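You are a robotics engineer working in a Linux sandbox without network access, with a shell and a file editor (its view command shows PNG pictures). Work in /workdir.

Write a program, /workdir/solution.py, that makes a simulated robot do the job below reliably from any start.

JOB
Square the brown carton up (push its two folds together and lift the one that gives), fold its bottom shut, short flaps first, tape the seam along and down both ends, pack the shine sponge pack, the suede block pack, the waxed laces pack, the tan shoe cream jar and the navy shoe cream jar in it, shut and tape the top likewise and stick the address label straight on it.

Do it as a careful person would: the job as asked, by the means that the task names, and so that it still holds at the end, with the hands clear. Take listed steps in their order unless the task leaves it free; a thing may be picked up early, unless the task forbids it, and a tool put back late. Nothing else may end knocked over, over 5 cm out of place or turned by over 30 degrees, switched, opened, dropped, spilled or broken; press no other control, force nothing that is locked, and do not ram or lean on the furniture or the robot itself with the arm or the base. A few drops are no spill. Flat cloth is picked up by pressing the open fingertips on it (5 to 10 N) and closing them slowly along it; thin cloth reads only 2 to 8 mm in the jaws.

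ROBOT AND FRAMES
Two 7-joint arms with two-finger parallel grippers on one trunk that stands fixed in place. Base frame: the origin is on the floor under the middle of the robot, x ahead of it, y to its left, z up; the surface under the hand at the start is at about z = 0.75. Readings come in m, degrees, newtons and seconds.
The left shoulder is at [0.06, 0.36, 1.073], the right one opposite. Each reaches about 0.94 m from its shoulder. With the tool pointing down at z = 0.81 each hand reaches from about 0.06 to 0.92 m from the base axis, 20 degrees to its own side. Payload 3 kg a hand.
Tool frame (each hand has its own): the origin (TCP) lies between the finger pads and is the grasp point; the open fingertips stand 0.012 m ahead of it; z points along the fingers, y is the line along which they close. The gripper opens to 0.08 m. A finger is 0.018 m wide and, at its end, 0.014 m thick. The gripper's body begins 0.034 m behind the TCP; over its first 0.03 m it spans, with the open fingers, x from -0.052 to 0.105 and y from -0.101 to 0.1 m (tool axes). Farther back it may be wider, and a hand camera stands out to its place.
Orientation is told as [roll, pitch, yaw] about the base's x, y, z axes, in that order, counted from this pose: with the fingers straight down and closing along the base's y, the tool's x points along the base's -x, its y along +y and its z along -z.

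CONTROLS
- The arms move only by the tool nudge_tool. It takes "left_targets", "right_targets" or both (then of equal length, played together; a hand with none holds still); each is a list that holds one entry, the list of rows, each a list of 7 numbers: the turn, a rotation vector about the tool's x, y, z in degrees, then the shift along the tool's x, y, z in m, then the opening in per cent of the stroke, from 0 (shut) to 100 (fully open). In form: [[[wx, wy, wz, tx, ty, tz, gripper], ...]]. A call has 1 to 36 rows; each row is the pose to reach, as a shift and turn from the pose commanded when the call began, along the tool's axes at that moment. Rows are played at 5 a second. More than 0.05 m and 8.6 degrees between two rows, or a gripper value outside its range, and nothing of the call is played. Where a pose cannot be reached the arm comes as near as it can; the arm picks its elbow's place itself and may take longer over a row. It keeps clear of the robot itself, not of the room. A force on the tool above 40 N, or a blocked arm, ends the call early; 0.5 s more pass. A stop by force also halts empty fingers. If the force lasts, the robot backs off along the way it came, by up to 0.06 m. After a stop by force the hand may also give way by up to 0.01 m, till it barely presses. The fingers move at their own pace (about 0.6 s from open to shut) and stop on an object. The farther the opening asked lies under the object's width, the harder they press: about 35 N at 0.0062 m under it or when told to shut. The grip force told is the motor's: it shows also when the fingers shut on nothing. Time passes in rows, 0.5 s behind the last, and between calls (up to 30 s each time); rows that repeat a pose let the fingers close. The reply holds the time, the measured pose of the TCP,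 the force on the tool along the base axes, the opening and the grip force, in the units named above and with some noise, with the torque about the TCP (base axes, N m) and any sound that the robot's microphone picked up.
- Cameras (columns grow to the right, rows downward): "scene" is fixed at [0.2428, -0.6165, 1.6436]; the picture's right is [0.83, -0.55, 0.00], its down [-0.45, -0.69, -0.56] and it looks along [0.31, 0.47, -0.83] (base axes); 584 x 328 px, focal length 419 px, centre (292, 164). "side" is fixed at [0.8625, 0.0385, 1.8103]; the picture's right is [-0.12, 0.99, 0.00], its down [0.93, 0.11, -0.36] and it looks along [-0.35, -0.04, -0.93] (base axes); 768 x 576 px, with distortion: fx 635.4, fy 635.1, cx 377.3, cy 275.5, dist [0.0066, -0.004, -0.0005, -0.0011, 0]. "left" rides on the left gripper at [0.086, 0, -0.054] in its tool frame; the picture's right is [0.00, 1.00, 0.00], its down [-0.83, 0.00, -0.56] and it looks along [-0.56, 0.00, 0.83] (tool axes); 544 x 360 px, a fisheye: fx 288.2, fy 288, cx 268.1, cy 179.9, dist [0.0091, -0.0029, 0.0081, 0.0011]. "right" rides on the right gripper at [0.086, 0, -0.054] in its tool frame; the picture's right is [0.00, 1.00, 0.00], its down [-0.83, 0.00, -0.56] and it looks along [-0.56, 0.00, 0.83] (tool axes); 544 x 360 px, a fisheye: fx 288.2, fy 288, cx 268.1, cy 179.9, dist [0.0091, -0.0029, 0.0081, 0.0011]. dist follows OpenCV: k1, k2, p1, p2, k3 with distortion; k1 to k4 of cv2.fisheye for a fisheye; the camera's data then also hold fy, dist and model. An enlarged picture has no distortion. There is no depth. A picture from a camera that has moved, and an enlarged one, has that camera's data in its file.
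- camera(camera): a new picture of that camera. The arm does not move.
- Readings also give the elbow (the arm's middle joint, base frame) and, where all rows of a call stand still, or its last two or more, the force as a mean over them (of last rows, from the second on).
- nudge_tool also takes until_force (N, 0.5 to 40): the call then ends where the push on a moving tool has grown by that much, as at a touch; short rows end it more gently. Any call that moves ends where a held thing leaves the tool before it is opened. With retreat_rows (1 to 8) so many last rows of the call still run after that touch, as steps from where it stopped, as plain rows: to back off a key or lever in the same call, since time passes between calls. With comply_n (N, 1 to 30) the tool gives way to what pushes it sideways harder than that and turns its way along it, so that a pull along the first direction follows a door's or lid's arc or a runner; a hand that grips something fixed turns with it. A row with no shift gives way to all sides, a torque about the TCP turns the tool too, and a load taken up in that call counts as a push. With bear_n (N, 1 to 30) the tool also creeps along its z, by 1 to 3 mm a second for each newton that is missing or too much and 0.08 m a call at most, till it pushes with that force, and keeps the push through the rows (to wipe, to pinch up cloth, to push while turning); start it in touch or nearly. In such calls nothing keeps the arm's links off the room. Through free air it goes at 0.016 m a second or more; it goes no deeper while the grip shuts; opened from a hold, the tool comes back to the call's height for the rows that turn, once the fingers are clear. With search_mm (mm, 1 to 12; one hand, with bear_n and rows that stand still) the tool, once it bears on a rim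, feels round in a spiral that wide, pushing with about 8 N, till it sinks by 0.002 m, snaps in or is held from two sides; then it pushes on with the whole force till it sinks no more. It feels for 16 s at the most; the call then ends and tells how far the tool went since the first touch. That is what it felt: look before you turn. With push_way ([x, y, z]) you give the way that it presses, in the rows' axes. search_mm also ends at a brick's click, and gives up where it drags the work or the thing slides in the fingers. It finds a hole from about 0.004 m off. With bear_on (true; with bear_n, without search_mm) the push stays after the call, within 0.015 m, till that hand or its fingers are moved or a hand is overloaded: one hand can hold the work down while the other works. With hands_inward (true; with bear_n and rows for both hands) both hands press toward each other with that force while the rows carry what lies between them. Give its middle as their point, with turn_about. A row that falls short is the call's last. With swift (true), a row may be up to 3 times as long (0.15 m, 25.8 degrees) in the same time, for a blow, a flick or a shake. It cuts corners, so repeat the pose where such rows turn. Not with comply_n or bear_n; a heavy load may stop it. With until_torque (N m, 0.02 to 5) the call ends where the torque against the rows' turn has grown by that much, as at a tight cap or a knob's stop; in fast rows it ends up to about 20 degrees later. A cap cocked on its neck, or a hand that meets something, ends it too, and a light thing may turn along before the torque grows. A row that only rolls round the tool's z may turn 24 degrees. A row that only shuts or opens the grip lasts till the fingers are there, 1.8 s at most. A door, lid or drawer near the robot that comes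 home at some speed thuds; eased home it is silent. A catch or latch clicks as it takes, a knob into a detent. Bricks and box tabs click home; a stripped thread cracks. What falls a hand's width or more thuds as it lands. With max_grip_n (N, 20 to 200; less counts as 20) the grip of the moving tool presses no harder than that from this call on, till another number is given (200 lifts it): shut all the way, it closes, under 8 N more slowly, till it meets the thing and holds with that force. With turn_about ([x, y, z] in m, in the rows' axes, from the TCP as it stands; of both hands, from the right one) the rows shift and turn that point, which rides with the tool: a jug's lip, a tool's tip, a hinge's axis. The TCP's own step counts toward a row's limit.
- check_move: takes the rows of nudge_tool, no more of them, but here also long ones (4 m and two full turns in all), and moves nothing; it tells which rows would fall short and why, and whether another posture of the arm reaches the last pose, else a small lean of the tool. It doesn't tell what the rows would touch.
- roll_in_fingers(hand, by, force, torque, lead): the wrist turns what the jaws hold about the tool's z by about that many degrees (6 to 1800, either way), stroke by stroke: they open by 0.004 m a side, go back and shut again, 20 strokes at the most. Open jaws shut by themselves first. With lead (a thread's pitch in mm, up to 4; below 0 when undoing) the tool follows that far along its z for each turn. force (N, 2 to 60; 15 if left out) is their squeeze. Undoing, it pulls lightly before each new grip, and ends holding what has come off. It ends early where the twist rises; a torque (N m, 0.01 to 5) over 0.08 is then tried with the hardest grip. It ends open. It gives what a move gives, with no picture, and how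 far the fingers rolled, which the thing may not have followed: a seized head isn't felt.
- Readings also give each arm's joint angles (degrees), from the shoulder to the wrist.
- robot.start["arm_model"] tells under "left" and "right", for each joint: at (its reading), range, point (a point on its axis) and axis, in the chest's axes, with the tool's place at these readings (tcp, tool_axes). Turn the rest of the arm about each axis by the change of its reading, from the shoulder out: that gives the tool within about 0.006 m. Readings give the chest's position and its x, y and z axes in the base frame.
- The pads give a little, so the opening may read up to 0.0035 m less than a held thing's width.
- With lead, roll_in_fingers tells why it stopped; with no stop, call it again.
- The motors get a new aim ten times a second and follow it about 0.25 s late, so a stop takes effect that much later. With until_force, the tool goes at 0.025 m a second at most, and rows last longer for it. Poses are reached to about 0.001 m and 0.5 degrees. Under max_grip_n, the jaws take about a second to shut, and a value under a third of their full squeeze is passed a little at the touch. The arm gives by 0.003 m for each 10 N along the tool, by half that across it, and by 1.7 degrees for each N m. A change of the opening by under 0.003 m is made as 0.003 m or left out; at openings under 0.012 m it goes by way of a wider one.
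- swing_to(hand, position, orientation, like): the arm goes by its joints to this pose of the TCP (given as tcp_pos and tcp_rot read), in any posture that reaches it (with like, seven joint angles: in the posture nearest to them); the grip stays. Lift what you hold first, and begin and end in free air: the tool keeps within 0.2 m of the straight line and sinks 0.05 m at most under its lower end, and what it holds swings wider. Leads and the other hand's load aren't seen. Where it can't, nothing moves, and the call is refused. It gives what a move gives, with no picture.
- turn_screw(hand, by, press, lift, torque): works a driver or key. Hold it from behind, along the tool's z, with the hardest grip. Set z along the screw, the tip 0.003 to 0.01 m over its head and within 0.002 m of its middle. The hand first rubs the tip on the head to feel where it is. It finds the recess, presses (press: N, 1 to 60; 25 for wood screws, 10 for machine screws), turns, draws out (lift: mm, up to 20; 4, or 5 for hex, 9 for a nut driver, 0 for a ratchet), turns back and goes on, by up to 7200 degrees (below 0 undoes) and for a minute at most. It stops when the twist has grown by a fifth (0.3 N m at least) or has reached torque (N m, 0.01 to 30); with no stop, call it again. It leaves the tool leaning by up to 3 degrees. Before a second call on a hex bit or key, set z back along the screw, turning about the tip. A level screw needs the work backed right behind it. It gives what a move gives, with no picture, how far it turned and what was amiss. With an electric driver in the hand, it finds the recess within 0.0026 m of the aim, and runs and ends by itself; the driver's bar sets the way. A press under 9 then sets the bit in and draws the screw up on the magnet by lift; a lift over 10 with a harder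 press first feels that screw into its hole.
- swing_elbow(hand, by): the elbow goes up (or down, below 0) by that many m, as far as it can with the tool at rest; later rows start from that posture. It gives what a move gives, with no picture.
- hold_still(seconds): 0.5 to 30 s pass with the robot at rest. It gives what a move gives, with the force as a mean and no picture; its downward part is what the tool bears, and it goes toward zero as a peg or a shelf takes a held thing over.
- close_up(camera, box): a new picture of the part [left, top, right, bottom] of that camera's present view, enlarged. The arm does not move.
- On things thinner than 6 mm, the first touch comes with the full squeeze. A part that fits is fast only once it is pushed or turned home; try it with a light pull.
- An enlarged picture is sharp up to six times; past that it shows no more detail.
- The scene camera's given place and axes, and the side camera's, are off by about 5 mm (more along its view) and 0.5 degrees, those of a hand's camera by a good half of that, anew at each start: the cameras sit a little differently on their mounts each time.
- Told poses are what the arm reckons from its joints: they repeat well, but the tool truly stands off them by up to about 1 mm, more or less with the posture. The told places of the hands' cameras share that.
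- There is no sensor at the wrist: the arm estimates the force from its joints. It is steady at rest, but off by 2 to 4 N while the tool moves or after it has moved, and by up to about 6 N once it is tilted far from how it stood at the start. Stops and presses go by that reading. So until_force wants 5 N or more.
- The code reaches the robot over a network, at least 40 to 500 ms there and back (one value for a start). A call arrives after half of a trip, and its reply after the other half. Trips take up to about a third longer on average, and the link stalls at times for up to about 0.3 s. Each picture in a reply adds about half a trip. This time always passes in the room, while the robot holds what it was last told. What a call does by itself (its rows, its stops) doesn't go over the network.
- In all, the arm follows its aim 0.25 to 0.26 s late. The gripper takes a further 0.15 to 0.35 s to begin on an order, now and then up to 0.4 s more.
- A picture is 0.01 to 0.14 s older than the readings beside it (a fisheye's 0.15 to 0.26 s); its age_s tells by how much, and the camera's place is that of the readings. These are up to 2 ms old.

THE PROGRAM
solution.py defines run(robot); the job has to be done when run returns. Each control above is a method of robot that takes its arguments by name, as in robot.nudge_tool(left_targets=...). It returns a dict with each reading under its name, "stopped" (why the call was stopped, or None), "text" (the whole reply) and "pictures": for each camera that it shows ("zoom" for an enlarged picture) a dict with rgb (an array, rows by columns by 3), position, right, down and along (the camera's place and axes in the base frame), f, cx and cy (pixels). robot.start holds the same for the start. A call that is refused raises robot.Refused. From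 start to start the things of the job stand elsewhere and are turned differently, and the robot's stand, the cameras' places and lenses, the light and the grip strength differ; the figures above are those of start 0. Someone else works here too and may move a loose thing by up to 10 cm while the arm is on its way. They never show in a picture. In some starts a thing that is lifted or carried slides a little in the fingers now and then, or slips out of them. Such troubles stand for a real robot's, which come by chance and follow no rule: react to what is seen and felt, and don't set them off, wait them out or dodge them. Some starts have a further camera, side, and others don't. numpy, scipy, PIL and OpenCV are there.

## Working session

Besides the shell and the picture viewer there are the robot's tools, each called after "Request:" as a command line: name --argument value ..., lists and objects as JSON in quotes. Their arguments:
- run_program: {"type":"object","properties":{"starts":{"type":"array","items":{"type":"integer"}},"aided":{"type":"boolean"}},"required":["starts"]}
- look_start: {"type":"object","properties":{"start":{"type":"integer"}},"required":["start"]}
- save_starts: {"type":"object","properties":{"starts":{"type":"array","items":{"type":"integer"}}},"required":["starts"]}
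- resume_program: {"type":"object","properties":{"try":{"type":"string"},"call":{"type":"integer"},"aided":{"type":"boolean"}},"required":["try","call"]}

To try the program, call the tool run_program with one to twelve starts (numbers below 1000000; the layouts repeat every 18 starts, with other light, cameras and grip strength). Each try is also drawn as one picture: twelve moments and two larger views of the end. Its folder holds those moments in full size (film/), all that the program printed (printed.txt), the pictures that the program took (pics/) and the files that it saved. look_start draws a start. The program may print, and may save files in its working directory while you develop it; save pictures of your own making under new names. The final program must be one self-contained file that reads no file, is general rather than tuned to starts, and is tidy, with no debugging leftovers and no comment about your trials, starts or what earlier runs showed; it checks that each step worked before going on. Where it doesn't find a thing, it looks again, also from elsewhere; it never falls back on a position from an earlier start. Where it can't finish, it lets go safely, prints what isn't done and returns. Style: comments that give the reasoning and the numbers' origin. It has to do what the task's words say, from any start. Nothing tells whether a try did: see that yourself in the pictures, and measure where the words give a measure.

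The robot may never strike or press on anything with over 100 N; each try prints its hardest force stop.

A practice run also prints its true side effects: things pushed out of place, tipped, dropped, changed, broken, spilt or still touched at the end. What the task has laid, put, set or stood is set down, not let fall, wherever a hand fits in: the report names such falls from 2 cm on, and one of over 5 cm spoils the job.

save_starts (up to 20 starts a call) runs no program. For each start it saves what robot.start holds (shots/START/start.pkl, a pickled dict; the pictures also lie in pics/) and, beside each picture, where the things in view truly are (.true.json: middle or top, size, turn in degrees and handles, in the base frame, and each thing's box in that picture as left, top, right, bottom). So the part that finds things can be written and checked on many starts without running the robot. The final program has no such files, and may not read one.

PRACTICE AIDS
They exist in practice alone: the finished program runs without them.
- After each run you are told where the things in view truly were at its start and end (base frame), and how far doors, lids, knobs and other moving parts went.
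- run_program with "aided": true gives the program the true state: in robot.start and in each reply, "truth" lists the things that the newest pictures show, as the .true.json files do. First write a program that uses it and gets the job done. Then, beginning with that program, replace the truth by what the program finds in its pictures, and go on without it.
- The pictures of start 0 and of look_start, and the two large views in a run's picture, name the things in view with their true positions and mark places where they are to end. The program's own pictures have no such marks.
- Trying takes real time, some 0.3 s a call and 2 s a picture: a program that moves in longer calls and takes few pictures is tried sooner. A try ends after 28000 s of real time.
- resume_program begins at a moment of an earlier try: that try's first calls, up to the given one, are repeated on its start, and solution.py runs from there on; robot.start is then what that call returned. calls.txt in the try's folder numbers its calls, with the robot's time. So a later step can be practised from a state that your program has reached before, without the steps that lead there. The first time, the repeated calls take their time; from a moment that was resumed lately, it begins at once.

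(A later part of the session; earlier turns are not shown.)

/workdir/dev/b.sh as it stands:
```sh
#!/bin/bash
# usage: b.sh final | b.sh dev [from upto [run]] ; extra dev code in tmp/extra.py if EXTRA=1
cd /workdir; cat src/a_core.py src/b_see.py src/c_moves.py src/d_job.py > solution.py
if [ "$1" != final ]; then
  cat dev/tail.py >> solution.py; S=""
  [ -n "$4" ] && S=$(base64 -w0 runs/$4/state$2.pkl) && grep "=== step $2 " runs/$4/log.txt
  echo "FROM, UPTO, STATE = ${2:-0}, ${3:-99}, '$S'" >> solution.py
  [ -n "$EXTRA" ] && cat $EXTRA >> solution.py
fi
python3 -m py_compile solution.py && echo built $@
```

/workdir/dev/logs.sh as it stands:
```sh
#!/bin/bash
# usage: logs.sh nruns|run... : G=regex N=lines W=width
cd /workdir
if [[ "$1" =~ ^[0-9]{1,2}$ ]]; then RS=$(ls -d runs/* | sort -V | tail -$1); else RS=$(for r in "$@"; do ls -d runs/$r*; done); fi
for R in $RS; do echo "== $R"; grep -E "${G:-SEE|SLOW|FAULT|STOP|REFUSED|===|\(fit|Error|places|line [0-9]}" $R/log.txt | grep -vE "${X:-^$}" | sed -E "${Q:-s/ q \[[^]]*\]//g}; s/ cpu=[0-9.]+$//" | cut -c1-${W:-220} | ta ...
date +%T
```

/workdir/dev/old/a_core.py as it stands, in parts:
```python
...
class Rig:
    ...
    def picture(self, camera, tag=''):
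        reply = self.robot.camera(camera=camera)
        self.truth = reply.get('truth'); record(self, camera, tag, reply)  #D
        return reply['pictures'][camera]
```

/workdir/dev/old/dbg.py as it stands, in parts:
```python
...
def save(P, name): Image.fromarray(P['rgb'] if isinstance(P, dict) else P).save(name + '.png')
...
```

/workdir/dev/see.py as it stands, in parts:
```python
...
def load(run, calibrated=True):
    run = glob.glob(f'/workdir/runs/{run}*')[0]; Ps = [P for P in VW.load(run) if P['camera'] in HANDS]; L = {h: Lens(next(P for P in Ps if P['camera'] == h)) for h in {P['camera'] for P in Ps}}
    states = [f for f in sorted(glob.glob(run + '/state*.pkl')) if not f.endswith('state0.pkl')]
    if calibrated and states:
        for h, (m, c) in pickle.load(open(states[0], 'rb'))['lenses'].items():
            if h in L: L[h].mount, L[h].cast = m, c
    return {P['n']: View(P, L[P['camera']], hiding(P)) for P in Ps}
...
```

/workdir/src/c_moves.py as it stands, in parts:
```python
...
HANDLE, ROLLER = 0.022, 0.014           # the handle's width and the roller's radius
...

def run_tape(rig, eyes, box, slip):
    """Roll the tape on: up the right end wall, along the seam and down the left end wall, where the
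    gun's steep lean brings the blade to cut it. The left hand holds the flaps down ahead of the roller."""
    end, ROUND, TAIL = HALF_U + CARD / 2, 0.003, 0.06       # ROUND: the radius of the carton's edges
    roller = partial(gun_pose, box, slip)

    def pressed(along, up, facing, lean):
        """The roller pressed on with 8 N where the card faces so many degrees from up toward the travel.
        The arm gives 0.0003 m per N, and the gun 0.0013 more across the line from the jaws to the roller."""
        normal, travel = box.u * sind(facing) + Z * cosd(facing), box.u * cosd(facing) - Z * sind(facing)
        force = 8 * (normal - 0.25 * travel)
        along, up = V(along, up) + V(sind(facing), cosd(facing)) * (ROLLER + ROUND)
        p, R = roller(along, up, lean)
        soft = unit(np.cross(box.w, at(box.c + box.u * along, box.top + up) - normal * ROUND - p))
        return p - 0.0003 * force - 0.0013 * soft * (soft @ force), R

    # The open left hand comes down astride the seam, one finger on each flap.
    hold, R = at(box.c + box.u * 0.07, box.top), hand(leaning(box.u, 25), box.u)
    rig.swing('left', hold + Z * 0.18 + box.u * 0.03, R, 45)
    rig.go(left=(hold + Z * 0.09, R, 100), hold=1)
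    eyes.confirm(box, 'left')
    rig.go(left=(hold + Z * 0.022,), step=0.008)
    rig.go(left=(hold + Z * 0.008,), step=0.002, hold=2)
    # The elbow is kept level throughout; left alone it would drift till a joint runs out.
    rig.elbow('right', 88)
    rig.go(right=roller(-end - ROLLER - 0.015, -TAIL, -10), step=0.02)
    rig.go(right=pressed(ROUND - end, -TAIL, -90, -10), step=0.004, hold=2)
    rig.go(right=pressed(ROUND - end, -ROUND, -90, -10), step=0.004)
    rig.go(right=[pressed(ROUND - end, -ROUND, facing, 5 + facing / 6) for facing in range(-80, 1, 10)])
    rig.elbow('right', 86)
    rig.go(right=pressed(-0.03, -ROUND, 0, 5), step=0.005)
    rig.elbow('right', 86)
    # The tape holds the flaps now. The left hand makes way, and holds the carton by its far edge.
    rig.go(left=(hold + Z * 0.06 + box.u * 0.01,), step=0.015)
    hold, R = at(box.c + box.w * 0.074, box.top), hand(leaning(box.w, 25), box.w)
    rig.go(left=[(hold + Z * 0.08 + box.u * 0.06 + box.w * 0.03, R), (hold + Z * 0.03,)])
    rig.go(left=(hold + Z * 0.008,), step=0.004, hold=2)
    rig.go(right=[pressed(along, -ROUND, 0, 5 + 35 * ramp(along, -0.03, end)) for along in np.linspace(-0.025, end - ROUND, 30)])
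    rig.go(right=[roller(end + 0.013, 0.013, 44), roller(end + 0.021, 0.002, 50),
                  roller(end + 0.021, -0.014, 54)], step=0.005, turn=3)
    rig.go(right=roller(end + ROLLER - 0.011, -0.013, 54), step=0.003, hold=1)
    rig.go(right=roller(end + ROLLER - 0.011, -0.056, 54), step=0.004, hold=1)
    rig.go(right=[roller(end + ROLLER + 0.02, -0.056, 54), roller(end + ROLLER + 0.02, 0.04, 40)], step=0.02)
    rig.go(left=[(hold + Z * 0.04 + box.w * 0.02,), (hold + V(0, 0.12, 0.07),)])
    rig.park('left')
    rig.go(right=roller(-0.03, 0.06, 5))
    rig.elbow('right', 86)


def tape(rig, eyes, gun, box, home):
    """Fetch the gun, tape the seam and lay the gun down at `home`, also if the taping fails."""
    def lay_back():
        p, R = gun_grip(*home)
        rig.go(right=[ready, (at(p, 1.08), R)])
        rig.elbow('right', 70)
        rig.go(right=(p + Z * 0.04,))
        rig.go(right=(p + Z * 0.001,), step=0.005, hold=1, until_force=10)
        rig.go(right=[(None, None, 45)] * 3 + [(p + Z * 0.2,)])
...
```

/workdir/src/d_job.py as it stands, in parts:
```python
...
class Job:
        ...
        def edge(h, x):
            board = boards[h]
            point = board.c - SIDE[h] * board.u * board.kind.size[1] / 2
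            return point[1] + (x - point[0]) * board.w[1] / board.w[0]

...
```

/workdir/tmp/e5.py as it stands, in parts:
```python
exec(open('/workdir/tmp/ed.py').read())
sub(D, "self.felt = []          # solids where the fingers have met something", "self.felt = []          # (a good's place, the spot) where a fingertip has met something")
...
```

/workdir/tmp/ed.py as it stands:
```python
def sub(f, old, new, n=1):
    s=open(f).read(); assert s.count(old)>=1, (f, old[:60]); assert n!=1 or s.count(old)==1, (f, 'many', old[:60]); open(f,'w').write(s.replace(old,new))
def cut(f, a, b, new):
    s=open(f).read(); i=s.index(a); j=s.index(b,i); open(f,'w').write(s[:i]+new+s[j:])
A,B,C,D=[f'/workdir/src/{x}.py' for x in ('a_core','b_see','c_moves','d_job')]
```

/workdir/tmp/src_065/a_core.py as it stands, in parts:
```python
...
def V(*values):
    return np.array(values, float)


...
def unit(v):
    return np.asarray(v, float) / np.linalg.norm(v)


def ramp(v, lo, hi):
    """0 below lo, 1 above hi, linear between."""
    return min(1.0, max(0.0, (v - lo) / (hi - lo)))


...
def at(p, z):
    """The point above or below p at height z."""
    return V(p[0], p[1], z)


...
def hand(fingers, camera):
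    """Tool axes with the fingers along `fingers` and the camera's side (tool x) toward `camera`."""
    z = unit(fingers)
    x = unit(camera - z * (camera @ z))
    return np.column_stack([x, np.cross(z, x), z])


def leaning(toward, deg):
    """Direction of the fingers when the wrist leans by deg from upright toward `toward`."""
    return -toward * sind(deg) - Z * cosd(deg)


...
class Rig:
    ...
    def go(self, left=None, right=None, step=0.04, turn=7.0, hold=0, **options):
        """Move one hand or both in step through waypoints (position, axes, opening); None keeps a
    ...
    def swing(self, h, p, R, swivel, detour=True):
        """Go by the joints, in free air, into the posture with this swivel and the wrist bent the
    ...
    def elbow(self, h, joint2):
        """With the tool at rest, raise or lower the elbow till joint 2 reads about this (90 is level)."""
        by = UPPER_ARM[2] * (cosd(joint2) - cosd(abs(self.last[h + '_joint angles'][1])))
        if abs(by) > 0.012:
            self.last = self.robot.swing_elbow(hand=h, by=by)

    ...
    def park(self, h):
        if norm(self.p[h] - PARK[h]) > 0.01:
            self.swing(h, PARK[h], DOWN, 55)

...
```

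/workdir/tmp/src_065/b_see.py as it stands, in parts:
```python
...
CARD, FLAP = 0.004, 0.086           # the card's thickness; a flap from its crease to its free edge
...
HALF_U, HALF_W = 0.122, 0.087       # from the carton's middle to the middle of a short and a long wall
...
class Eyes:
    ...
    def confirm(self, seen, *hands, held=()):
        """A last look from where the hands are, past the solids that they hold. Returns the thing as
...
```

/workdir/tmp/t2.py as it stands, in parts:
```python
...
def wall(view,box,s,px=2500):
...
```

```bash
cd /workdir; grep -h "confirm take_gun" runs/06[3-5]*/log.txt | sed -E 's/.*err ([-0-9.]+),([-0-9.]+)mm.*/\1/' | sort -n | tr '\n' ' '; echo; cat > tmp/e.py <<'E'
exec(open('/workdir/tmp/ed.py').read())
cut(C,"def run_tape(rig","def tape(rig",'''def run_tape(rig, eyes, box, slip):
    """Roll the tape on: up the right end wall, along the seam and down the left end wall. The left
    hand holds the flaps down ahead of the roller. Round the edges the roller goes free, because the
    jaws are too weak to push it over them; the tape is drawn tight over them all the same."""
    end, tail = HALF_U + CARD / 2, 0.06
    roller = partial(gun_pose, box, slip)

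    def pressed(along, up, lean, newtons=8, wall=False):
        """The roller pressed on a point of the lid or the right wall, with a drag of a quarter of that.
        The arm gives 0.0003 m per N, and the gun 0.0013 more across the line from the jaws to the roller."""
        normal, travel = (-box.u, Z) if wall else (Z, box.u)
        force = newtons * (normal - 0.25 * travel)
        p, R = roller(along + ROLLER * normal @ box.u, up + ROLLER * normal[2], lean)
        soft = unit(np.cross(box.w, at(box.c + box.u * along, box.top + up) - p))
        return p - 0.0003 * force - 0.0013 * soft * (soft @ force), R

    # The open left hand comes down astride the seam, one finger on each flap.
    hold, R = at(box.c + box.u * 0.07, box.top), hand(leaning(box.u, 25), box.u)
    rig.swing('left', hold + Z * 0.18 + box.u * 0.03, R, 45)
    rig.go(left=(hold + Z * 0.09, R, 100), hold=1)
    eyes.confirm(box, 'left')
    rig.go(left=(hold + Z * 0.022,), step=0.008)
    rig.go(left=(hold + Z * 0.008,), step=0.002, hold=2)
    # The elbow is kept level throughout; left alone it would drift till a joint runs out.
    rig.elbow('right', 88)
    rig.go(right=roller(-end - ROLLER - 0.015, -tail, 5), step=0.02)
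    # The tape needs about 4 N to catch. A weak grip gives way at the wall, so more is asked there.
    rig.go(right=pressed(-end, -tail, 5, 11, wall=True), step=0.004, hold=2)
    rig.go(right=[pressed(-end, -0.02, 5, 13, wall=True), pressed(-end, -0.003, 5, 10, wall=True)], step=0.004)
    rig.go(right=[roller(-end - 0.004, 0.008, 5), roller(-end, ROLLER + 0.004, 5), roller(-end + 0.01, ROLLER + 0.004, 5),
                  pressed(-end + 0.01, 0, 5)], step=0.004)
    rig.elbow('right', 86)
    rig.go(right=pressed(-0.03, 0, 5), step=0.005)
    rig.elbow('right', 86)
    # The tape holds the flaps now. The left hand makes way, and holds the carton by its far edge.
    rig.go(left=(hold + Z * 0.06 + box.u * 0.01,), step=0.015)
    hold, R = at(box.c + box.w * 0.074, box.top), hand(leaning(box.w, 25), box.w)
    rig.go(left=[(hold + Z * 0.08 + box.u * 0.06 + box.w * 0.03, R), (hold + Z * 0.03,)])
    rig.go(left=(hold + Z * 0.008,), step=0.004, hold=2)
    # The handle leans ever more, as the roll has to clear the lid while the roller is down the wall.
    rig.go(right=[pressed(along, 0, 5 + 35 * ramp(along, -0.03, end)) for along in np.linspace(-0.025, end - 0.003, 30)])
    rig.go(right=[roller(end + 0.013, 0.013, 44), roller(end + 0.021, 0.002, 50),
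                  roller(end + 0.021, -0.014, 54)], step=0.005, turn=3)
    rig.go(right=roller(end + ROLLER - 0.011, -0.013, 54), step=0.003, hold=1)
    rig.go(right=roller(end + ROLLER - 0.011, -0.056, 54), step=0.004, hold=1)
    rig.go(right=[roller(end + ROLLER + 0.02, -0.056, 54), roller(end + ROLLER + 0.02, 0.04, 40)], step=0.02)
    rig.go(left=[(hold + Z * 0.04 + box.w * 0.02,), (hold + V(0, 0.12, 0.07),)])
    rig.park('left')
    rig.go(right=roller(-0.03, 0.06, 5))
    rig.elbow('right', 86)


''')
E
python3 tmp/e.py; EXTRA=tmp/x_tape.py dev/b.sh dev 9 9 065_start137; python3 dev/dry2.py 11,14,4 2>&1 | tail -20 | cut -c1-200
```

```text
-2.5 -2.3 -2.2 -2.1 -1.9 -1.8 -1.7 -1.6 -1.5 -1.3 -1.2 -1.2 -1.0 -1.0 -0.9 -0.9 -0.9 -0.9 -0.9 -0.7 -0.7 -0.7 -0.6 -0.6 -0.6 -0.6 -0.5 -0.4 -0.4 -0.4 -0.4 -0.4 -0.4 -0.4 -0.3 -0.2 -0.1 -0.1 -0.1 -0.0 -0.0 0.0 0.1 0.1 0.2 0.2 0.2 0.3 0.3 0.3 0.3 0.4 0.4 0.4 0.4 0.4 0.4 0.4 0.4 0.6 0.7 0.8 0.8 0.9 0.9 1.0 1.0 1.0 1.3 1.3 1.5 
=== step 9 tape its top begins after call 355 t=754.0 16:47:46
built dev 9 9 065_start137
11 t=919 n=393 y=0.018 look>slide_flat: r swing sinks -0.098; look>slide_flat: l swing sinks -0.117; tape: r limit j2 1 
14 t=918 n=392 y=-0.045 look>slide_flat: r swing sinks -0.122; look>slide_flat: l swing sinks -0.153; tape: r limit j2 0.500; tape: r limit j5 2 
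 4 t=923 n=394 y=-0.045 look>slide_flat: r swing sinks -0.140; look>slide_flat: l swing sinks -0.133; open_flat: r hits gun -0.000; tape: r limit j2 0.500; turn_over: r hits gun 0.003; carry_open: l l
```

Request:
resume_program --try "065_start137" --call 355 --aided false

```text
start 137: the program ran to its end; ended at 894 s after 86 calls; force stops 0; side effects: none; picture: runs/069_start137/film.png
truly, at the start (base frame, m): brown carton middle [0.683, 0.116, 0.752], turned -84.0 degrees; shine sponge pack middle [0.698, 0.342, 0.777], turned -92.0 degrees; brown carton inside top [0.639, 0.111, 0.838], turned -84.0 degrees; suede block pack middle [0.69, 0.447, 0.772], turned 4.0 degrees; waxed laces pack middle [0.594, 0.297, 0.77], turned 1.0 degrees; tan shoe cream jar middle [0.57, 0.454, 0.779], turned -89.0 degrees; navy shoe cream jar middle [0.572, 0.374, 0.779], turned -89.0 degrees; address label middle [0.671, -0.406, 0.834], turned -91.0 degrees; order board middle [0.639, 0.381, 0.754], turned -89.0 degrees; brown carton back wall middle [0.7, -0.053, 0.762], turned to 178.0 degrees (shut 90.0, open 0.0); brown carton back bottom flap middle [0.607, -0.063, 0.762], turned to 0.0 degrees (shut 90.0, open 0.0); brown carton back top flap middle [0.794, -0.044, 0.762], turned to 0.0 degrees (shut 90.0, open 0.0); brown carton front bottom flap middle [0.59, 0.106, 0.752], turned to 0.0 degrees (shut 90.0, open 0.0); brown carton left wall middle [0.679, 0.151, 0.759], turned to 2.0 degrees (shut 90.0, open 0.0); brown carton left bottom flap middle [0.59, 0.142, 0.759], turned to 0.0 degrees (shut 90.0, open 0.0); red tape gun middle [0.748, -0.251, 0.788], turned -1.0 degrees
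truly, at the end (base frame, m): brown carton middle [0.659, 0.084, 0.802], turned -40.0 degrees; shine sponge pack middle [0.624, 0.04, 0.771], turned 50.0 degrees; suede block pack middle [0.623, 0.038, 0.802], turned 50.0 degrees; waxed laces pack middle [0.622, 0.038, 0.826], turned -130.0 degrees; address label middle [0.671, -0.406, 0.834], turned -91.0 degrees; label feeder middle [0.697, -0.407, 0.796], turned -91.0 degrees; order board middle [0.639, 0.381, 0.754], turned -89.0 degrees; tape gun board middle [0.748, -0.336, 0.754], turned -91.0 degrees; beige rag middle [0.692, -0.619, 0.767], its own corners [[0.703, -0.625, 0.753], [0.775, -0.666, 0.753], [0.625, -0.721, 0.757], [0.62, -0.579, 0.753]], 38% lying open
truly, parts that move: brown carton back wall turns from 90 (shut) to 0 (open) degrees: 178 at the start, 90.8 to 178 on the way, 90.8 at the end; brown carton back bottom flap turns from 90 (shut) to 0 (open) degrees: 0 at the start, 0 to 90.1 on the way, 90 at the end; brown carton back top flap turns from 90 (shut) to 0 (open) degrees: 0 at the start, 0 to 90.3 on the way, 90.2 at the end; brown carton front bottom flap turns from 90 (shut) to 0 (open) degrees: 0 at the start, 0 to 0 on the way, 0 at the end; brown carton left wall turns from 90 (shut) to 0 (open) degrees: 2 at the start, 2 to 89.2 on the way, 89.2 at the end; brown carton left bottom flap turns from 90 (shut) to 0 (open) degrees: 0 at the start, 0 to 0 on the way, 0 at the end; brown carton front top flap turns from 90 (shut) to 0 (open) degrees: 49.1 at the start, 49.1 to 90.4 on the way, 90.3 at the end; brown carton left top flap turns from 90 (shut) to 0 (open) degrees: 89 at the start, 89 to 91.1 on the way, 90.4 at the end
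```

```bash
cd /workdir; G='ROLL|SEE|FAULT|heard' X='^\[.*run_tape.*heard|aim \[1' W=200 dev/logs.sh 1; grep -E "run_tape" runs/069*/log.txt | grep -E "swing|run_tape:1(19[0-9]|20[3-9]|21[0-9])" | grep "| r" | sed -E 's/\| l [^|]*//' | awk '{k=$3; if (k!=p && l) print l; p=k; l=$0} END{print l}' | cut -c1-190; python3 tmp/t2.py 069
```

```text
== runs/069_start137
[361] SEE find see_gun:1599 tape gun (0.659,-0.239) -0.9 q=0.76
[361] SEE fit see_gun:1600 address label (0.671,-0.407) -1.3 q=0.70
[364] SEE confirm take_gun:1144 tape gun (0.656,-0.238) -0.8 q=0.61
[370] SEE slip tape:1241 [-8.0000e-04  3.3709e+00]
[373] SEE confirm run_tape:1192 carton/U (0.604,0.016) 49.3 91.1 50.2 48.7 87.2 86.9 q=0.67
      ROLL aim [-146    0  -59] is [-146    0  -60] Tw 0.20 w 0.0218 []
      ROLL aim [-138    0  -59] is [-139    0  -59] Tw 0.06 w 0.0218 []
      ROLL aim [-131    0  -58] is [-137    0  -58] Tw -0.40 w 0.0218 []
      ROLL aim [-124    0  -57] is [-132    0  -57] Tw -0.65 w 0.0222 ['heard: rip']
      ROLL aim [-120    0  -57] is [-129    0  -57] Tw -0.77 w 0.0226 []
      ROLL aim [-120    0  -57] is [-129    0  -57] Tw -0.76 w 0.0226 []
      ROLL aim [-120    0  -50] is [-127    0  -49] Tw -0.75 w 0.0229 []
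      ROLL aim [-119    0  -42] is [-126   -1  -42] Tw -0.62 w 0.0229 ['heard: snap, rip']
      ROLL aim [-118    0  -35] is [-126   -1  -35] Tw -0.66 w 0.0229 []
      ROLL aim [-118    0  -28] is [-126   -1  -28] Tw -0.57 w 0.0229 ['heard: rip']
      ROLL aim [-117    0  -20] is [-126   -1  -21] Tw -0.75 w 0.0229 []
      ROLL aim [-118    0  -13] is [-125   -1  -13] Tw -0.71 w 0.0229 []
      ROLL aim [-120    0   -7] is [-126   -1   -6] Tw -0.54 w 0.0229 []
      ROLL aim [-122    0    0] is [-126   -1    0] Tw -0.35 w 0.0229 []
      ROLL aim [-126    0    5] is [-128    0    6] Tw -0.12 w 0.0226 []
      ROLL aim [-127    0   11] is [-128    0   13] Tw -0.37 w 0.0218 []
      ROLL aim [-124    0   18] is [-124   -1   18] Tw 0.03 w 0.0218 []
      ROLL aim [-117    0   18] is [-118   -1   19] Tw 0.11 w 0.0218 ['heard: rip']
      ROLL aim [-113    0   15] is [-113    0   19] Tw 0.02 w 0.0218 []
      ROLL aim [-112    0   12] is [-113    0   19] Tw -0.04 w 0.0218 []
[437] SEE find tape_seam:1619 carton/U (0.605,0.017) 49.6 91.5 82.0 87.7 91.5 90.5 q=0.68
[439] SEE tape tape_seam:1619 True
18:23:12
[376] swing run_tape:1196 t=792.7   | r [0.79,-0.145,1.066] [21,-61,31] F [0,-1,-4] T [-0.1,0.1,-0.0] w 0.0218 q [-50,90,91,98,-79,29,-2]
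[377] nudge run_tape:1197 t=794.5   | r [0.73,-0.094,0.985] [-9,-60,57] F [0,0,-5] T [0.1,0.1,-0.0] w 0.0218 q [-46,74,73,104,-107,12,26]
[383] nudge run_tape:1199 t=800.4   | r [0.707,-0.074,0.989] [-13,-59,61] F [4,-4,-4] T [-0.3,-0.7,0.1] w 0.0226 q [-47,74,75,107,-116,15,35]
[398] swing run_tape:1203 t=815.4   | r [0.698,-0.068,1.064] [-10,-60,58] F [0,-2,11] T [-0.0,0.1,-0.1] w 0.0218 q [-51,87,92,112,-111,33,22]
[399] nudge run_tape:1204 t=819.4  heard: rip, rip | r [0.634,-0.013,1.064] [-11,-60,59] F [0,-2,11] T [0.0,-0.3,-0.1] w 0.0218 q [-49,78,90,119,-119,32,40]
[400] swing run_tape:1205 t=820.4   | r [0.634,-0.013,1.064] [-10,-60,58] F [0,-2,12] T [-0.0,-0.2,-0.1] w 0.0218 q [-49,86,93,120,-121,38,36]
[404] nudge run_tape:1212 t=834.3  heard: rip, rip, rip, rip | r [0.432,0.161,1.031] [-60,-41,98] F [2,-3,5] T [-0.3,-0.6,0.3] w 0.0229 q [-21,62,90,132,-140,73,59]
[413] nudge run_tape:1213 t=843.1   | r [0.39,0.197,0.976] [-70,-31,104] F [0,-2,-2] T [0.1,0.5,0.2] w 0.0222 q [-5,59,80,130,-144,85,58]
[417] nudge run_tape:1215 t=847.1   | r [0.401,0.187,0.978] [-69,-31,104] F [-5,2,-3] T [0.5,0.7,0.2] w 0.0229 q [-8,59,80,131,-145,82,59]
[423] nudge run_tape:1216 t=852.9   | r [0.401,0.187,0.935] [-69,-31,104] F [-3,2,0] T [0.3,0.9,0.3] w 0.0229 q [-5,61,75,130,-149,83,62]
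[424] nudge run_tape:1217 t=855.5  heard: snap | r [0.409,0.182,1.059] [-59,-41,97] F [-1,-2,-5] T [0.2,0.1,-0.1] w 0.0229 q [-17,63,93,130,-136,77,56]
[428] swing run_tape:1221 t=863.6   | r [0.637,-0.014,1.105] [-10,-59,58] F [0,0,-4] T [-0.0,0.0,-0.1] w 0.0218 q [-49,85,98,119,-115,42,33]
```

```bash
cd /workdir; cat dev/dry2.py | cut -c1-260; for r in 065_start137 065_start138 065_start105; do grep -E "run_tape:119[4-6]" runs/$r/log.txt | sed -E 's/.* q //' | tr '\n' ' '; echo; done
```

```text
"""Dry run of the final program with the perception stubbed."""
import sys, os, math, numpy as np; sys.path.insert(0, '/workdir/dev')
from dry import *
def one(s):
    ns = {}
    for f in ('a_core', 'b_see', 'c_moves', 'd_job'): exec(compile(open(f'/workdir/src/{f}.py').read(), f, 'exec'), ns)
    exec(open('/workdir/dev/t_truth.py').read(), ns)
    r = Dry(s); r.fore = 0.06; T = r.T; V, heading, Seen = ns['V'], ns['heading'], ns['Seen']; tags = []
    c, yaw = ns['true_flat'](T); handle, gyaw, _, _ = ns['true_scene'](T); L = T['address label']; O = T['order board']
    gb = V(*L['centre']) + 0.0752 * heading(gyaw) + 0.0719 * heading(gyaw + 90)
    W = {'flat': np.r_[(c + heading(yaw + 90) * 0.085)[:2], yaw, 2], 'the tape gun': np.r_[handle[:2], gyaw], 'the board with the tools': np.r_[gb[:2], gyaw, 1], 'the board with the order': np.r_[O['centre'][:2], ns['wrap'](O['yaw'] + 90, 90), 1]}
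    stray = os.environ.get('STRAY'); init0 = ns['Job'].__init__; pb = ns['Job'].put_back
    def init1(self, robot): init0(self, robot); W['job'] = self
    def put_back(self, t): pb(self, t); W['back'] = 1; tags.append((r.n, 'put_back'))
    ns['Job'].__init__, ns['Job'].put_back = init1, put_back; ns['lies_in'] = lambda *a: tags[-1][1] == 'pack' and tags[-1][0] == r.n - 1
    class F:
        def __init__(s, views=(), *a): s.views = list(views)
        def quality(s, pose): return 0.7 if isinstance(pose, np.ndarray) and s.views else 0
    class L_:
        mount = np.zeros(6)
        def match(s, *a): pass
        def calibrate(s, d): pass
    class Vw:
        origin = V(0, 0, 1); picture = None
        def __init__(s, l): s.lens = l
        def anew(s, *a): return s
    def view(self, h, held=()): r.n += 1; return Vw(self.lenses.setdefault(h, L_()))
    def fit(kind, views, guess, reach, turn=None):
        p = np.array(guess, float)
        if kind is ns['LYING'] and 'flat' in W: p = W['flat']
        elif kind is ns['LABEL_FED']: p = np.r_[L['centre'][:2], gyaw]
        elif kind.size and len(kind.size) == 3:
            t = T[kind.name[4:]]; p = np.r_[t['centre'][:2], ns['wrap'](t['yaw'], 180) * (kind.most is None), guess[3]]
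            if stray and stray in kind.name and W.get('job') and 'back' not in W and hasattr(W['job'], 'fill_place') and W['job'].box.kind is ns['UPRIGHT']: p[:3] = *(W['job'].fill_place[:2] + (0.03, 0.155)), 5
        elif kind.name in W: p = W[kind.name]
        return Seen(kind, F(views), p)
    ns['Eyes'].view = view; ns['fit'] = fit; ns['Eyes'].confirm = lambda self, seen, *h, **k: seen; ns['Finder'] = lambda *a: F(); ns['tape_shows'] = lambda b, v, ends: bool(ends); ns['gun_slip'] = lambda *a: (0, float(os.environ.get('TIP', 0)))
    held = {}
    def holds(self, h, width): held[h] = width; return True
    ns['Rig'].holds = holds; ns['Rig'].width = lambda self, h: self.last[h + '_grip_width'] or held.get(h, 0)
    def tagged(name, ignore=()):
        f = ns[name]
        def g(*a, **k):
            tags.append((r.n, 'look>' + name)); keep = set(r.ignore); r.ignore |= set(ignore)
            if name == 'pack': keep |= {a[2].kind.name.split()[1]}; r.ignore |= keep
            out = f(*a, **k); tags.append((r.n, name)); r.ignore = keep; W.pop('flat', None)
            if name == 'shift_gun':
                d = a[2].u * a[3]; W['the tape gun'] = W['the tape gun'] + d
                for n in ('gun', 'handle'): c_, h_, y_ = r.O[n]; r.O[n] = (c_ + d, h_, y_)
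            return out
        ns[name] = g
    for n in 'slide_flat open_flat stand_up carry_open fold_short fold_long splay_near_flap carry_shut turn_over pack lay_label press_label'.split(): tagged(n)
    tagged('shift_gun', ('gun', 'handle')); tagged('tape', ('gun', 'handle')); tagged('take_label', ('feeder',))
    faults = []; init = Exception.__init__
    def failed(self, *a): init(self, *a); faults.append(f'{tags[-1:]} {a[0]}')
    ns['Failed'].__init__ = failed
    ns['run'](r); tags.append((r.n, 'end'))
    return f'{s:2d} t={r.t:.0f} n={r.n} y={W["job"].work_place[1]:.3f} {r.report(tags)} {faults[:3] or ""}'
if __name__ == '__main__':
    from multiprocessing import Pool
    layouts = range(18) if sys.argv[1] == 'all' else [int(v) for v in sys.argv[1].split(',')]
    with Pool(2) as pool:
        for line in pool.imap(one, layouts): print(line, flush=True)
[-49,82,86,101,-74,24,1] [-50,78,84,104,-77,21,7] [-50,76,90,103,-73,27,6] [-48,83,76,102,-74,15,-1] [-47,78,74,104,-78,11,6] [-49,75,79,106,-74,16,6] [-48,82,76,101,-75,15,0] [-47,78,74,104,-79,12,6] [-49,76,80,105,-75,16,6] [-48,83,76,101,-75,15,0] [-47,78,73,104,-79,11,7] [-49,76,79,105,-75,16,6] [-48,84,77,101,-74,15,-2] [-47,79,74,103,-78,11,6] [-49,77,80,105,-75,16,5] 
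[-50,85,87,94,-62,26,-15] [-51,82,86,98,-64,23,-11] [-51,79,90,96,-62,28,-10] [-48,85,78,93,-54,18,-24] [-48,81,75,98,-56,13,-19] [-50,77,79,99,-54,17,-18] 
[-60,83,87,110,-72,22,-4] [-61,79,86,113,-76,19,2] [-62,78,92,113,-71,24,2] [-58,83,76,109,-68,12,-10] [-57,77,73,112,-72,7,-3] [-59,74,79,114,-68,11,-3] 
```

```bash
cd /workdir; python3 - <<'E'
exec(open('/workdir/tmp/ed.py').read())
sub(C,'''    rig.go(right=[roller(-end - 0.004, 0.008, 5), roller(-end, ROLLER + 0.004, 5), roller(-end + 0.01, ROLLER + 0.004, 5),
                  pressed(-end + 0.01, 0, 5)], step=0.004)
''','''    over = [roller(along - end, up, 5) for along, up in ((-0.005, 0.008), (-0.001, 0.02), (0.01, 0.02))]
    rig.go(right=over + [pressed(0.01 - end, 0, 5)], step=0.004)
''')
E
sed -n '/=== step 10/,$p' runs/065_start119/log.txt | sed -E 's/ q \[[^]]*\]//g; s/ cpu=.*//' | cut -c1-170 | tail -38; grep -c SLOW runs/06[2-5]*/log.txt | grep -v ":0"
```

```text
[480] nudge take_label:1367 t=1011.3   | r [0.622,-0.406,0.915] [-50,0,89] F [0,-2,-2] T [0.3,-0.1,0.3] w 0.0004
[481] nudge take_label:1368 t=1013.5   | r [0.672,-0.407,1.025] [-38,0,89] F [-1,-2,-3] T [0.2,-0.1,0.2] w 0.0004
[482] pic right take_label:1369 
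[483] swing lay_label:1383 t=1017.0   | r [0.568,-0.007,1.061] [-45,0,49] F [-1,-2,-2] T [0.2,-0.2,0.3] w 0.0004
[484] nudge lay_label:1385 t=1018.7   | r [0.567,-0.006,0.96] [-50,0,49] F [0,-2,0] T [0.3,0.0,0.2] w 0.0004
[485] pic right confirm:807 
[485] SEE confirm lay_label:1386 carton/U (0.605,0.013) 49.3 92.5 81.4 88.5 91.6 91.4 q=0.54  err 3.3,-3.9mm -0.7 3.4 leftt=90,frontt=90,backt=90,rightt=90
[486] nudge lay_label:1387 t=1024.2   | r [0.554,0.007,0.888] [-27,0,49] F [3,-6,10] T [-0.1,-0.2,0.0] w 0.0004
[487] nudge lay_label:1388 t=1026.6   | r [0.554,0.007,0.888] [-27,0,49] F [0,-1,-1] T [0.3,-0.1,0.2] w 0.0163
[488] nudge lay_label:1389 t=1028.6 SLOW 98s   | r [0.533,0.025,0.888] [-26,0,49] F [0,-2,-1] T [0.1,-0.0,0.1] w 0.0163
[489] nudge lay_label:1390 t=1030.3 SLOW 223s   | r [0.533,0.024,0.948] [-26,0,49] F [-1,-2,0] T [0.1,-0.2,0.3] w 0.0163
[490] swing stick_label:1731 t=1032.6 SLOW 369s   | r [0.492,-0.129,1.195] [0,-2,52] F [1,0,-2] T [0.1,0.2,0.2] w 0.0163
[491] swing stick_label:1731 t=1034.1 SLOW 249s   | l [0.492,0.158,1.194] [0,-2,-52] F [2,2,-2] T [-0.2,0.3,0.2] w 0.0802
[492] pic left stick_label:1731 SLOW 93s 
[493] pic right stick_label:1731 SLOW 93s 
[493] SEE find stick_label:1731 carton/U (0.599,0.020) 48.5 92.4 80.2 81.7 91.9 92.1 q=0.65  err 2.5,-1.9mm -0.5 3.3 leftt=90,frontt=90,backt=90,rightt=90
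[493] SEE fit stick_label:1734 address label (0.581,-0.016) 138.4 q=0.75  err 0.1,0.1mm -0.6
[494] swing stick_label:1735 t=1037.2 SLOW 318s   | l [0.55,0.42,1.13] [0,0,0] F [0,3,-1] T [-0.4,0.1,0.1] w 0.0802
[495] swing press_label:1396 t=1039.9 SLOW 403s   | r [0.582,-0.016,1.003] [0,0,138] F [0,-1,-1] T [0.0,0.1,0.0] w 0.0163
[496] nudge press_label:1399 t=1041.4 SLOW 305s   | r [0.581,-0.016,0.877] [0,0,138] F [1,0,-1] T [0.3,0.1,0.0] w 0.0201
[497] nudge press_label:1400 t=1043.4 SLOW 118s   | r [0.582,-0.016,0.867] [0,0,138] F [1,-3,10] T [-0.1,0.4,0.1] w 0.0205
[498] nudge press_label:1401 t=1044.4   | r [0.582,-0.016,0.877] [0,0,138] F [0,0,-2] T [0.1,0.2,0.1] w 0.0201
[499] nudge press_label:1399 t=1045.5   | r [0.553,0.009,0.877] [0,0,138] F [1,-1,-1] T [0.1,0.2,0.2] w 0.0201
[500] nudge press_label:1400 t=1047.4   | r [0.552,0.009,0.867] [0,0,138] F [-1,-4,11] T [0.1,0.2,0.2] w 0.0209
[501] nudge press_label:1401 t=1048.4   | r [0.553,0.009,0.877] [0,0,138] F [0,-1,-2] T [0.1,-0.1,0.1] w 0.0201
[502] nudge press_label:1399 t=1049.5   | r [0.609,-0.042,0.877] [0,0,138] F [0,-1,-1] T [-0.0,0.4,0.2] w 0.0201
[503] nudge press_label:1400 t=1051.5   | r [0.61,-0.041,0.867] [0,0,138] F [-1,-2,10] T [-0.1,0.4,0.3] w 0.0209
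[504] nudge press_label:1401 t=1052.5   | r [0.61,-0.042,0.877] [0,0,138] F [1,0,-2] T [0.0,0.1,0.1] w 0.0201
[505] nudge press_label:1402 t=1053.8   | r [0.609,-0.041,0.986] [0,0,138] F [1,0,-1] T [0.1,0.2,0.1] w 0.0201
[506] swing stick_label:1737 t=1056.6   | r [0.487,-0.124,1.194] [0,-2,52] F [1,-1,-2] T [0.3,0.2,0.1] w 0.0201
[507] swing stick_label:1737 t=1058.8   | l [0.487,0.165,1.194] [0,-2,-52] F [2,3,-2] T [-0.3,0.1,0.2] w 0.0802
[508] pic left stick_label:1737 
[509] pic right stick_label:1737 
[509] SEE find stick_label:1737 carton/U (0.599,0.020) 48.6 92.3 79.6 80.1 91.9 92.1 q=0.66  err 2.6,-2.1mm -0.4 3.2 leftt=90,frontt=90,backt=90,rightt=90
[509] SEE fit stick_label:1738 address label (0.581,-0.016) 138.5 q=0.74  err -0.2,-0.0mm -0.5
[510] swing run:1756 t=1061.7   | l [0.55,0.422,1.13] [0,0,0] F [2,3,-1] T [-0.2,-0.0,0.2] w 0.0802
[511] swing run:1756 t=1064.1   | r [0.551,-0.42,1.131] [0,0,0] F [-1,0,-1] T [0.0,-0.0,0.2] w 0.0201
=== end after call 511 cpu 38 17:32:11
runs/065_start119/log.txt:10
```

```bash
cd /workdir; ls runs/065_start119/film; python3 - <<'E'
exec(open('/workdir/dev/see.py').read())
from PIL import Image
Vs=load('065_start119')
ims=[Image.fromarray(Vs[n].picture['rgb']).crop((150,40,400,230)).resize((750,570),Image.BICUBIC) for n in (493,509)]
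Image.fromarray(np.hstack([np.array(i) for i in ims])).save('tmp/a.png')
E
```

```text
00_0s.png
01_43s.png
02_79s.png
03_122s.png
04_175s.png
05_247s.png
06_354s.png
07_492s.png
08_679s.png
09_799s.png
10_937s.png
11_1064s.png
```

View /workdir/tmp/a.png

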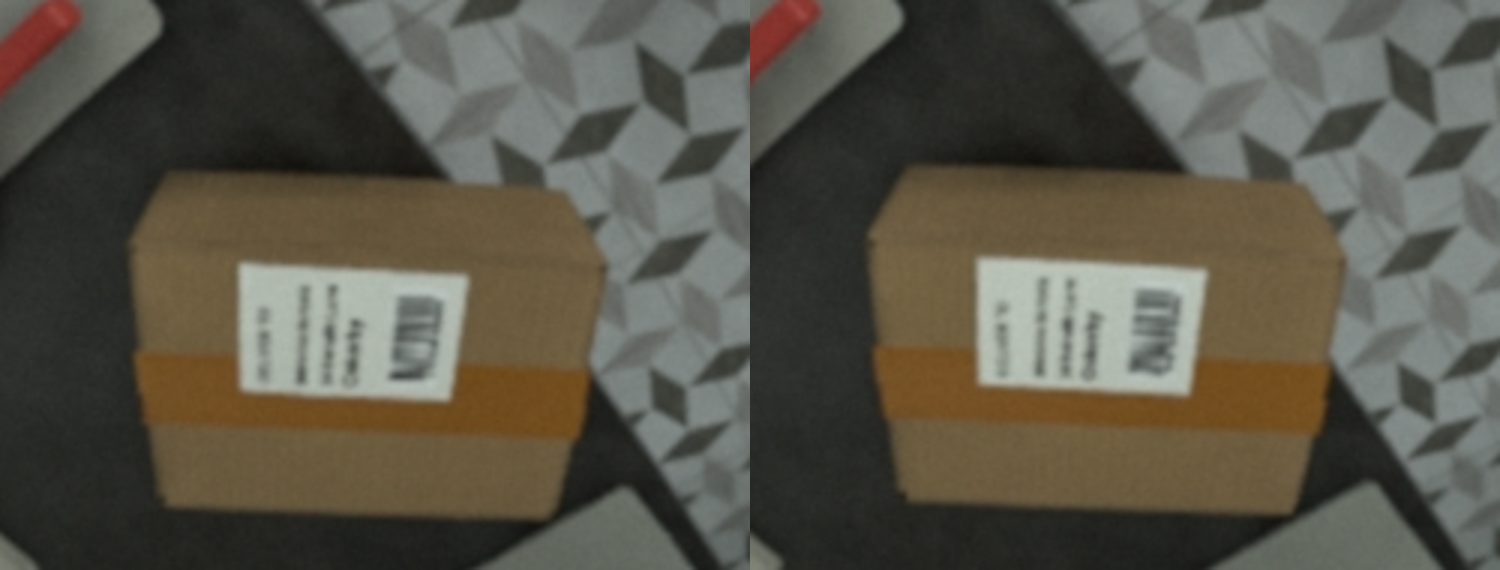

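```bash
cd /workdir; dev/b.sh final; python3 -m pyflakes solution.py 2>&1 | head; awk 'length>120 {print FILENAME":"FNR": "$0}' src/*.py; python3 - <<'E'
import ast,collections
src=open('/workdir/solution.py').read(); T=ast.parse(src)
loads=collections.Counter(n.id for n in ast.walk(T) if isinstance(n,ast.Name) and isinstance(n.ctx,ast.Load))
attrs=collections.Counter(n.attr for n in ast.walk(T) if isinstance(n,ast.Attribute) and isinstance(n.ctx,ast.Load))
for n in ast.walk(T):
    if isinstance(n,(ast.FunctionDef,ast.ClassDef)) and not loads[n.name] and not attrs[n.name] and not n.name.startswith('__'): print('unused def',n.name)
    if isinstance(n,ast.Attribute) and isinstance(n.ctx,ast.Store) and not attrs[n.attr]: print('unused attr',n.attr)
    if isinstance(n,ast.FunctionDef):
        L={m.id for m in ast.walk(n) if isinstance(m,ast.Name) and isinstance(m.ctx,ast.Load)}
        S={m.id for m in ast.walk(n) if isinstance(m,ast.Name) and isinstance(m.ctx,ast.Store)}|{a.arg for a in n.args.args}
        nl={x for m in ast.walk(n) if isinstance(m,ast.Nonlocal) for x in m.names}
        if S-L-nl-{'_','self'}: print('unused in',n.name,S-L-nl-{'_','self'})
for n in T.body:
    if isinstance(n,ast.Assign):
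        for m in ast.walk(n.targets[0]):
            if isinstance(m,ast.Name) and not loads[m.id]: print('unused const',m.id)
E
```

```text
built final
python3.13: No module named pyflakes
src/b_see.py:44:     return [np.vstack([walls + Z * thick, walls - Z * thick, walls + u * CARD * sind(skew), walls - u * CARD * sind(skew)])]
src/b_see.py:53:     solids = [np.vstack([block(at(c, (TABLE + eaves) / 2), u * (HALF_U + k) - u * 0.0005, d * (HALF_W - k) - d * 0.0005, Z * (eaves - TABLE) / 2)
src/b_see.py:59:         solids.append(block(crease + out * FLAP / 2, half, out * FLAP / 2, (inward * cosd(angle) - Z * sind(angle)) * CARD / 2))
src/b_see.py:78:                    ((-0.002, 0.014), (0.016, 0.014), (0.03, -0.012), (0.032, -0.04), (-0.002, -0.04))]) for s in (-1, 1)]
src/b_see.py:129:     return Kind('the carton', 'card', partial(standing_tube, lid), lid, (0.015, 0.015, 6, 5, 0, 0, 0, 0), 18, BOTH_HANDS)
src/b_see.py:152:     return Kind(name, colour, partial(jar, height - 0.012), top, (0.007, 0.007, 0, 0), 0, looks, partial(jar, 0), size, True)
src/b_see.py:166:             looks=WIDE_LOOKS, shape=on_its_side, most=None, turn=180, steps=(0.007, 0.007, 15, 0), size=(width, height, width))]
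src/b_see.py:233:         self.map = np.dstack([picture['cx'] + picture['f'] * x * scale, picture['cy'] + picture['fy'] * y * scale]).astype(np.float32)
src/b_see.py:235:         self.weight = (angle / r * np.cos(angle) ** 2 * self.flatten(np.ones(picture['rgb'].shape[:2]))).astype(np.float32)
src/b_see.py:300:                 seen = np.vstack([a[:, 0], (a + (b - a) * ((a[..., 2:] - 0.005) / (a[..., 2:] - b[..., 2:]))).reshape(-1, 3)])
src/b_see.py:327:             vote = np.clip((level - blur(level, 5)) / 0.08, -1, 1) + np.clip((blur(level, 3) - blur(level, 14)) / 0.3, -1, 1)
src/b_see.py:350:         self.maps[4] = [[16 * cv2.resize(m, small, interpolation=cv2.INTER_AREA) for m in pair] for pair in self.maps[1]]
src/b_see.py:423:     poses = [(guess[0] + dx, guess[1] + dy, guess[2] + yaw, *guess[3:]) for dx in offsets for dy in offsets for yaw in yaws]
src/b_see.py:449:         hiding = [solid for k in HANDS for solid in hand_solids(rig.pos(k), rig.axes(k), rig.width(k))[:3 if k == h else 5]]
src/b_see.py:480:             fits = [fit(k, views, pose, reach + 0.08 * (count - 1), min(max(90, k.turn), k.turn * count)) for k, pose in guesses]
src/b_see.py:512:         left, on, right = (view.strength(block(middle + box.w * across, half, box.w * 0.01, 0 * Z)) for across in (-0.05, 0, 0.05))
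src/c_moves.py:93:         rig.go(right=(at(to, TABLE + 0.31), rot(Y, 100) @ level), turn=4, hold=3)     # 10 degrees more for the flap's bend
src/c_moves.py:148:         return {h: (at(middle[h] + SIDE[h] * box.u * (HALF_U - inset + 0.054), crease + up) - R[h][:, 2] * TIP, R[h], 100)
src/c_moves.py:189:             p, R, opening = on_long_flap(box, SIDE[h], a, 0.064 - 0.004 * ramp(a, -30, 0) - 0.014 * ramp(a, 30, 80), lean[h])
src/c_moves.py:240:     rig.follow([poses(c + (to - c) * k, yaw * (1 - k), clamp, -0.018) for k in np.linspace(0, 1, 20)] + [poses(to, 0, clamp, -0.022)])
src/c_moves.py:379:     rig.go(right=[pressed(along, 0, 5 + 35 * ramp(along, -0.03, end)) for along in np.linspace(-0.025, end - 0.003, 30)])
src/c_moves.py:560:     rig.go(right=[pose(0.068, 0.072, 40), pose(0.078, 0.05, 44), pose(0.086, 0.032, 54), pose(0.09, 0.02, 64)], step=0.004)
src/d_job.py:9: SURVEY = ((0.0, 0.33, -130, 22, 0.42), (0.03, 0.36, 180, 30, 0.34), (-0.02, 0.3, 180, 2, 0.42), (0.04, 0.26, 90, 28, 0.4))
src/d_job.py:62:         should = np.r_[(was.c if c is None else c)[:2], was.yaw if yaw is None else yaw, was.rest if rest is None else rest]
src/d_job.py:199:             self.achieve(lambda: self.crowding() < 0.004, lambda: shift_gun(rig, eyes, self.gun, self.crowding()), self.see_gun)
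src/d_job.py:220:             self.box = upturned if tape_shows(upturned, views, ()) else fit(UPRIGHT, views, np.r_[self.box.pose[:4], 0, 0, 0, 0], 0)
src/d_job.py:252:         on_board = all(abs((thing.c - board.c) @ axis) < size / 2 for axis, size in zip((board.w, board.u), board.kind.size))
src/d_job.py:305:                 self.felt += [(thing.c, spot) for spot in fingertips(rig.pos('left'), rig.axes('left'), rig.width('left'))]
unused def run
unused in jar {'yaw'}
```

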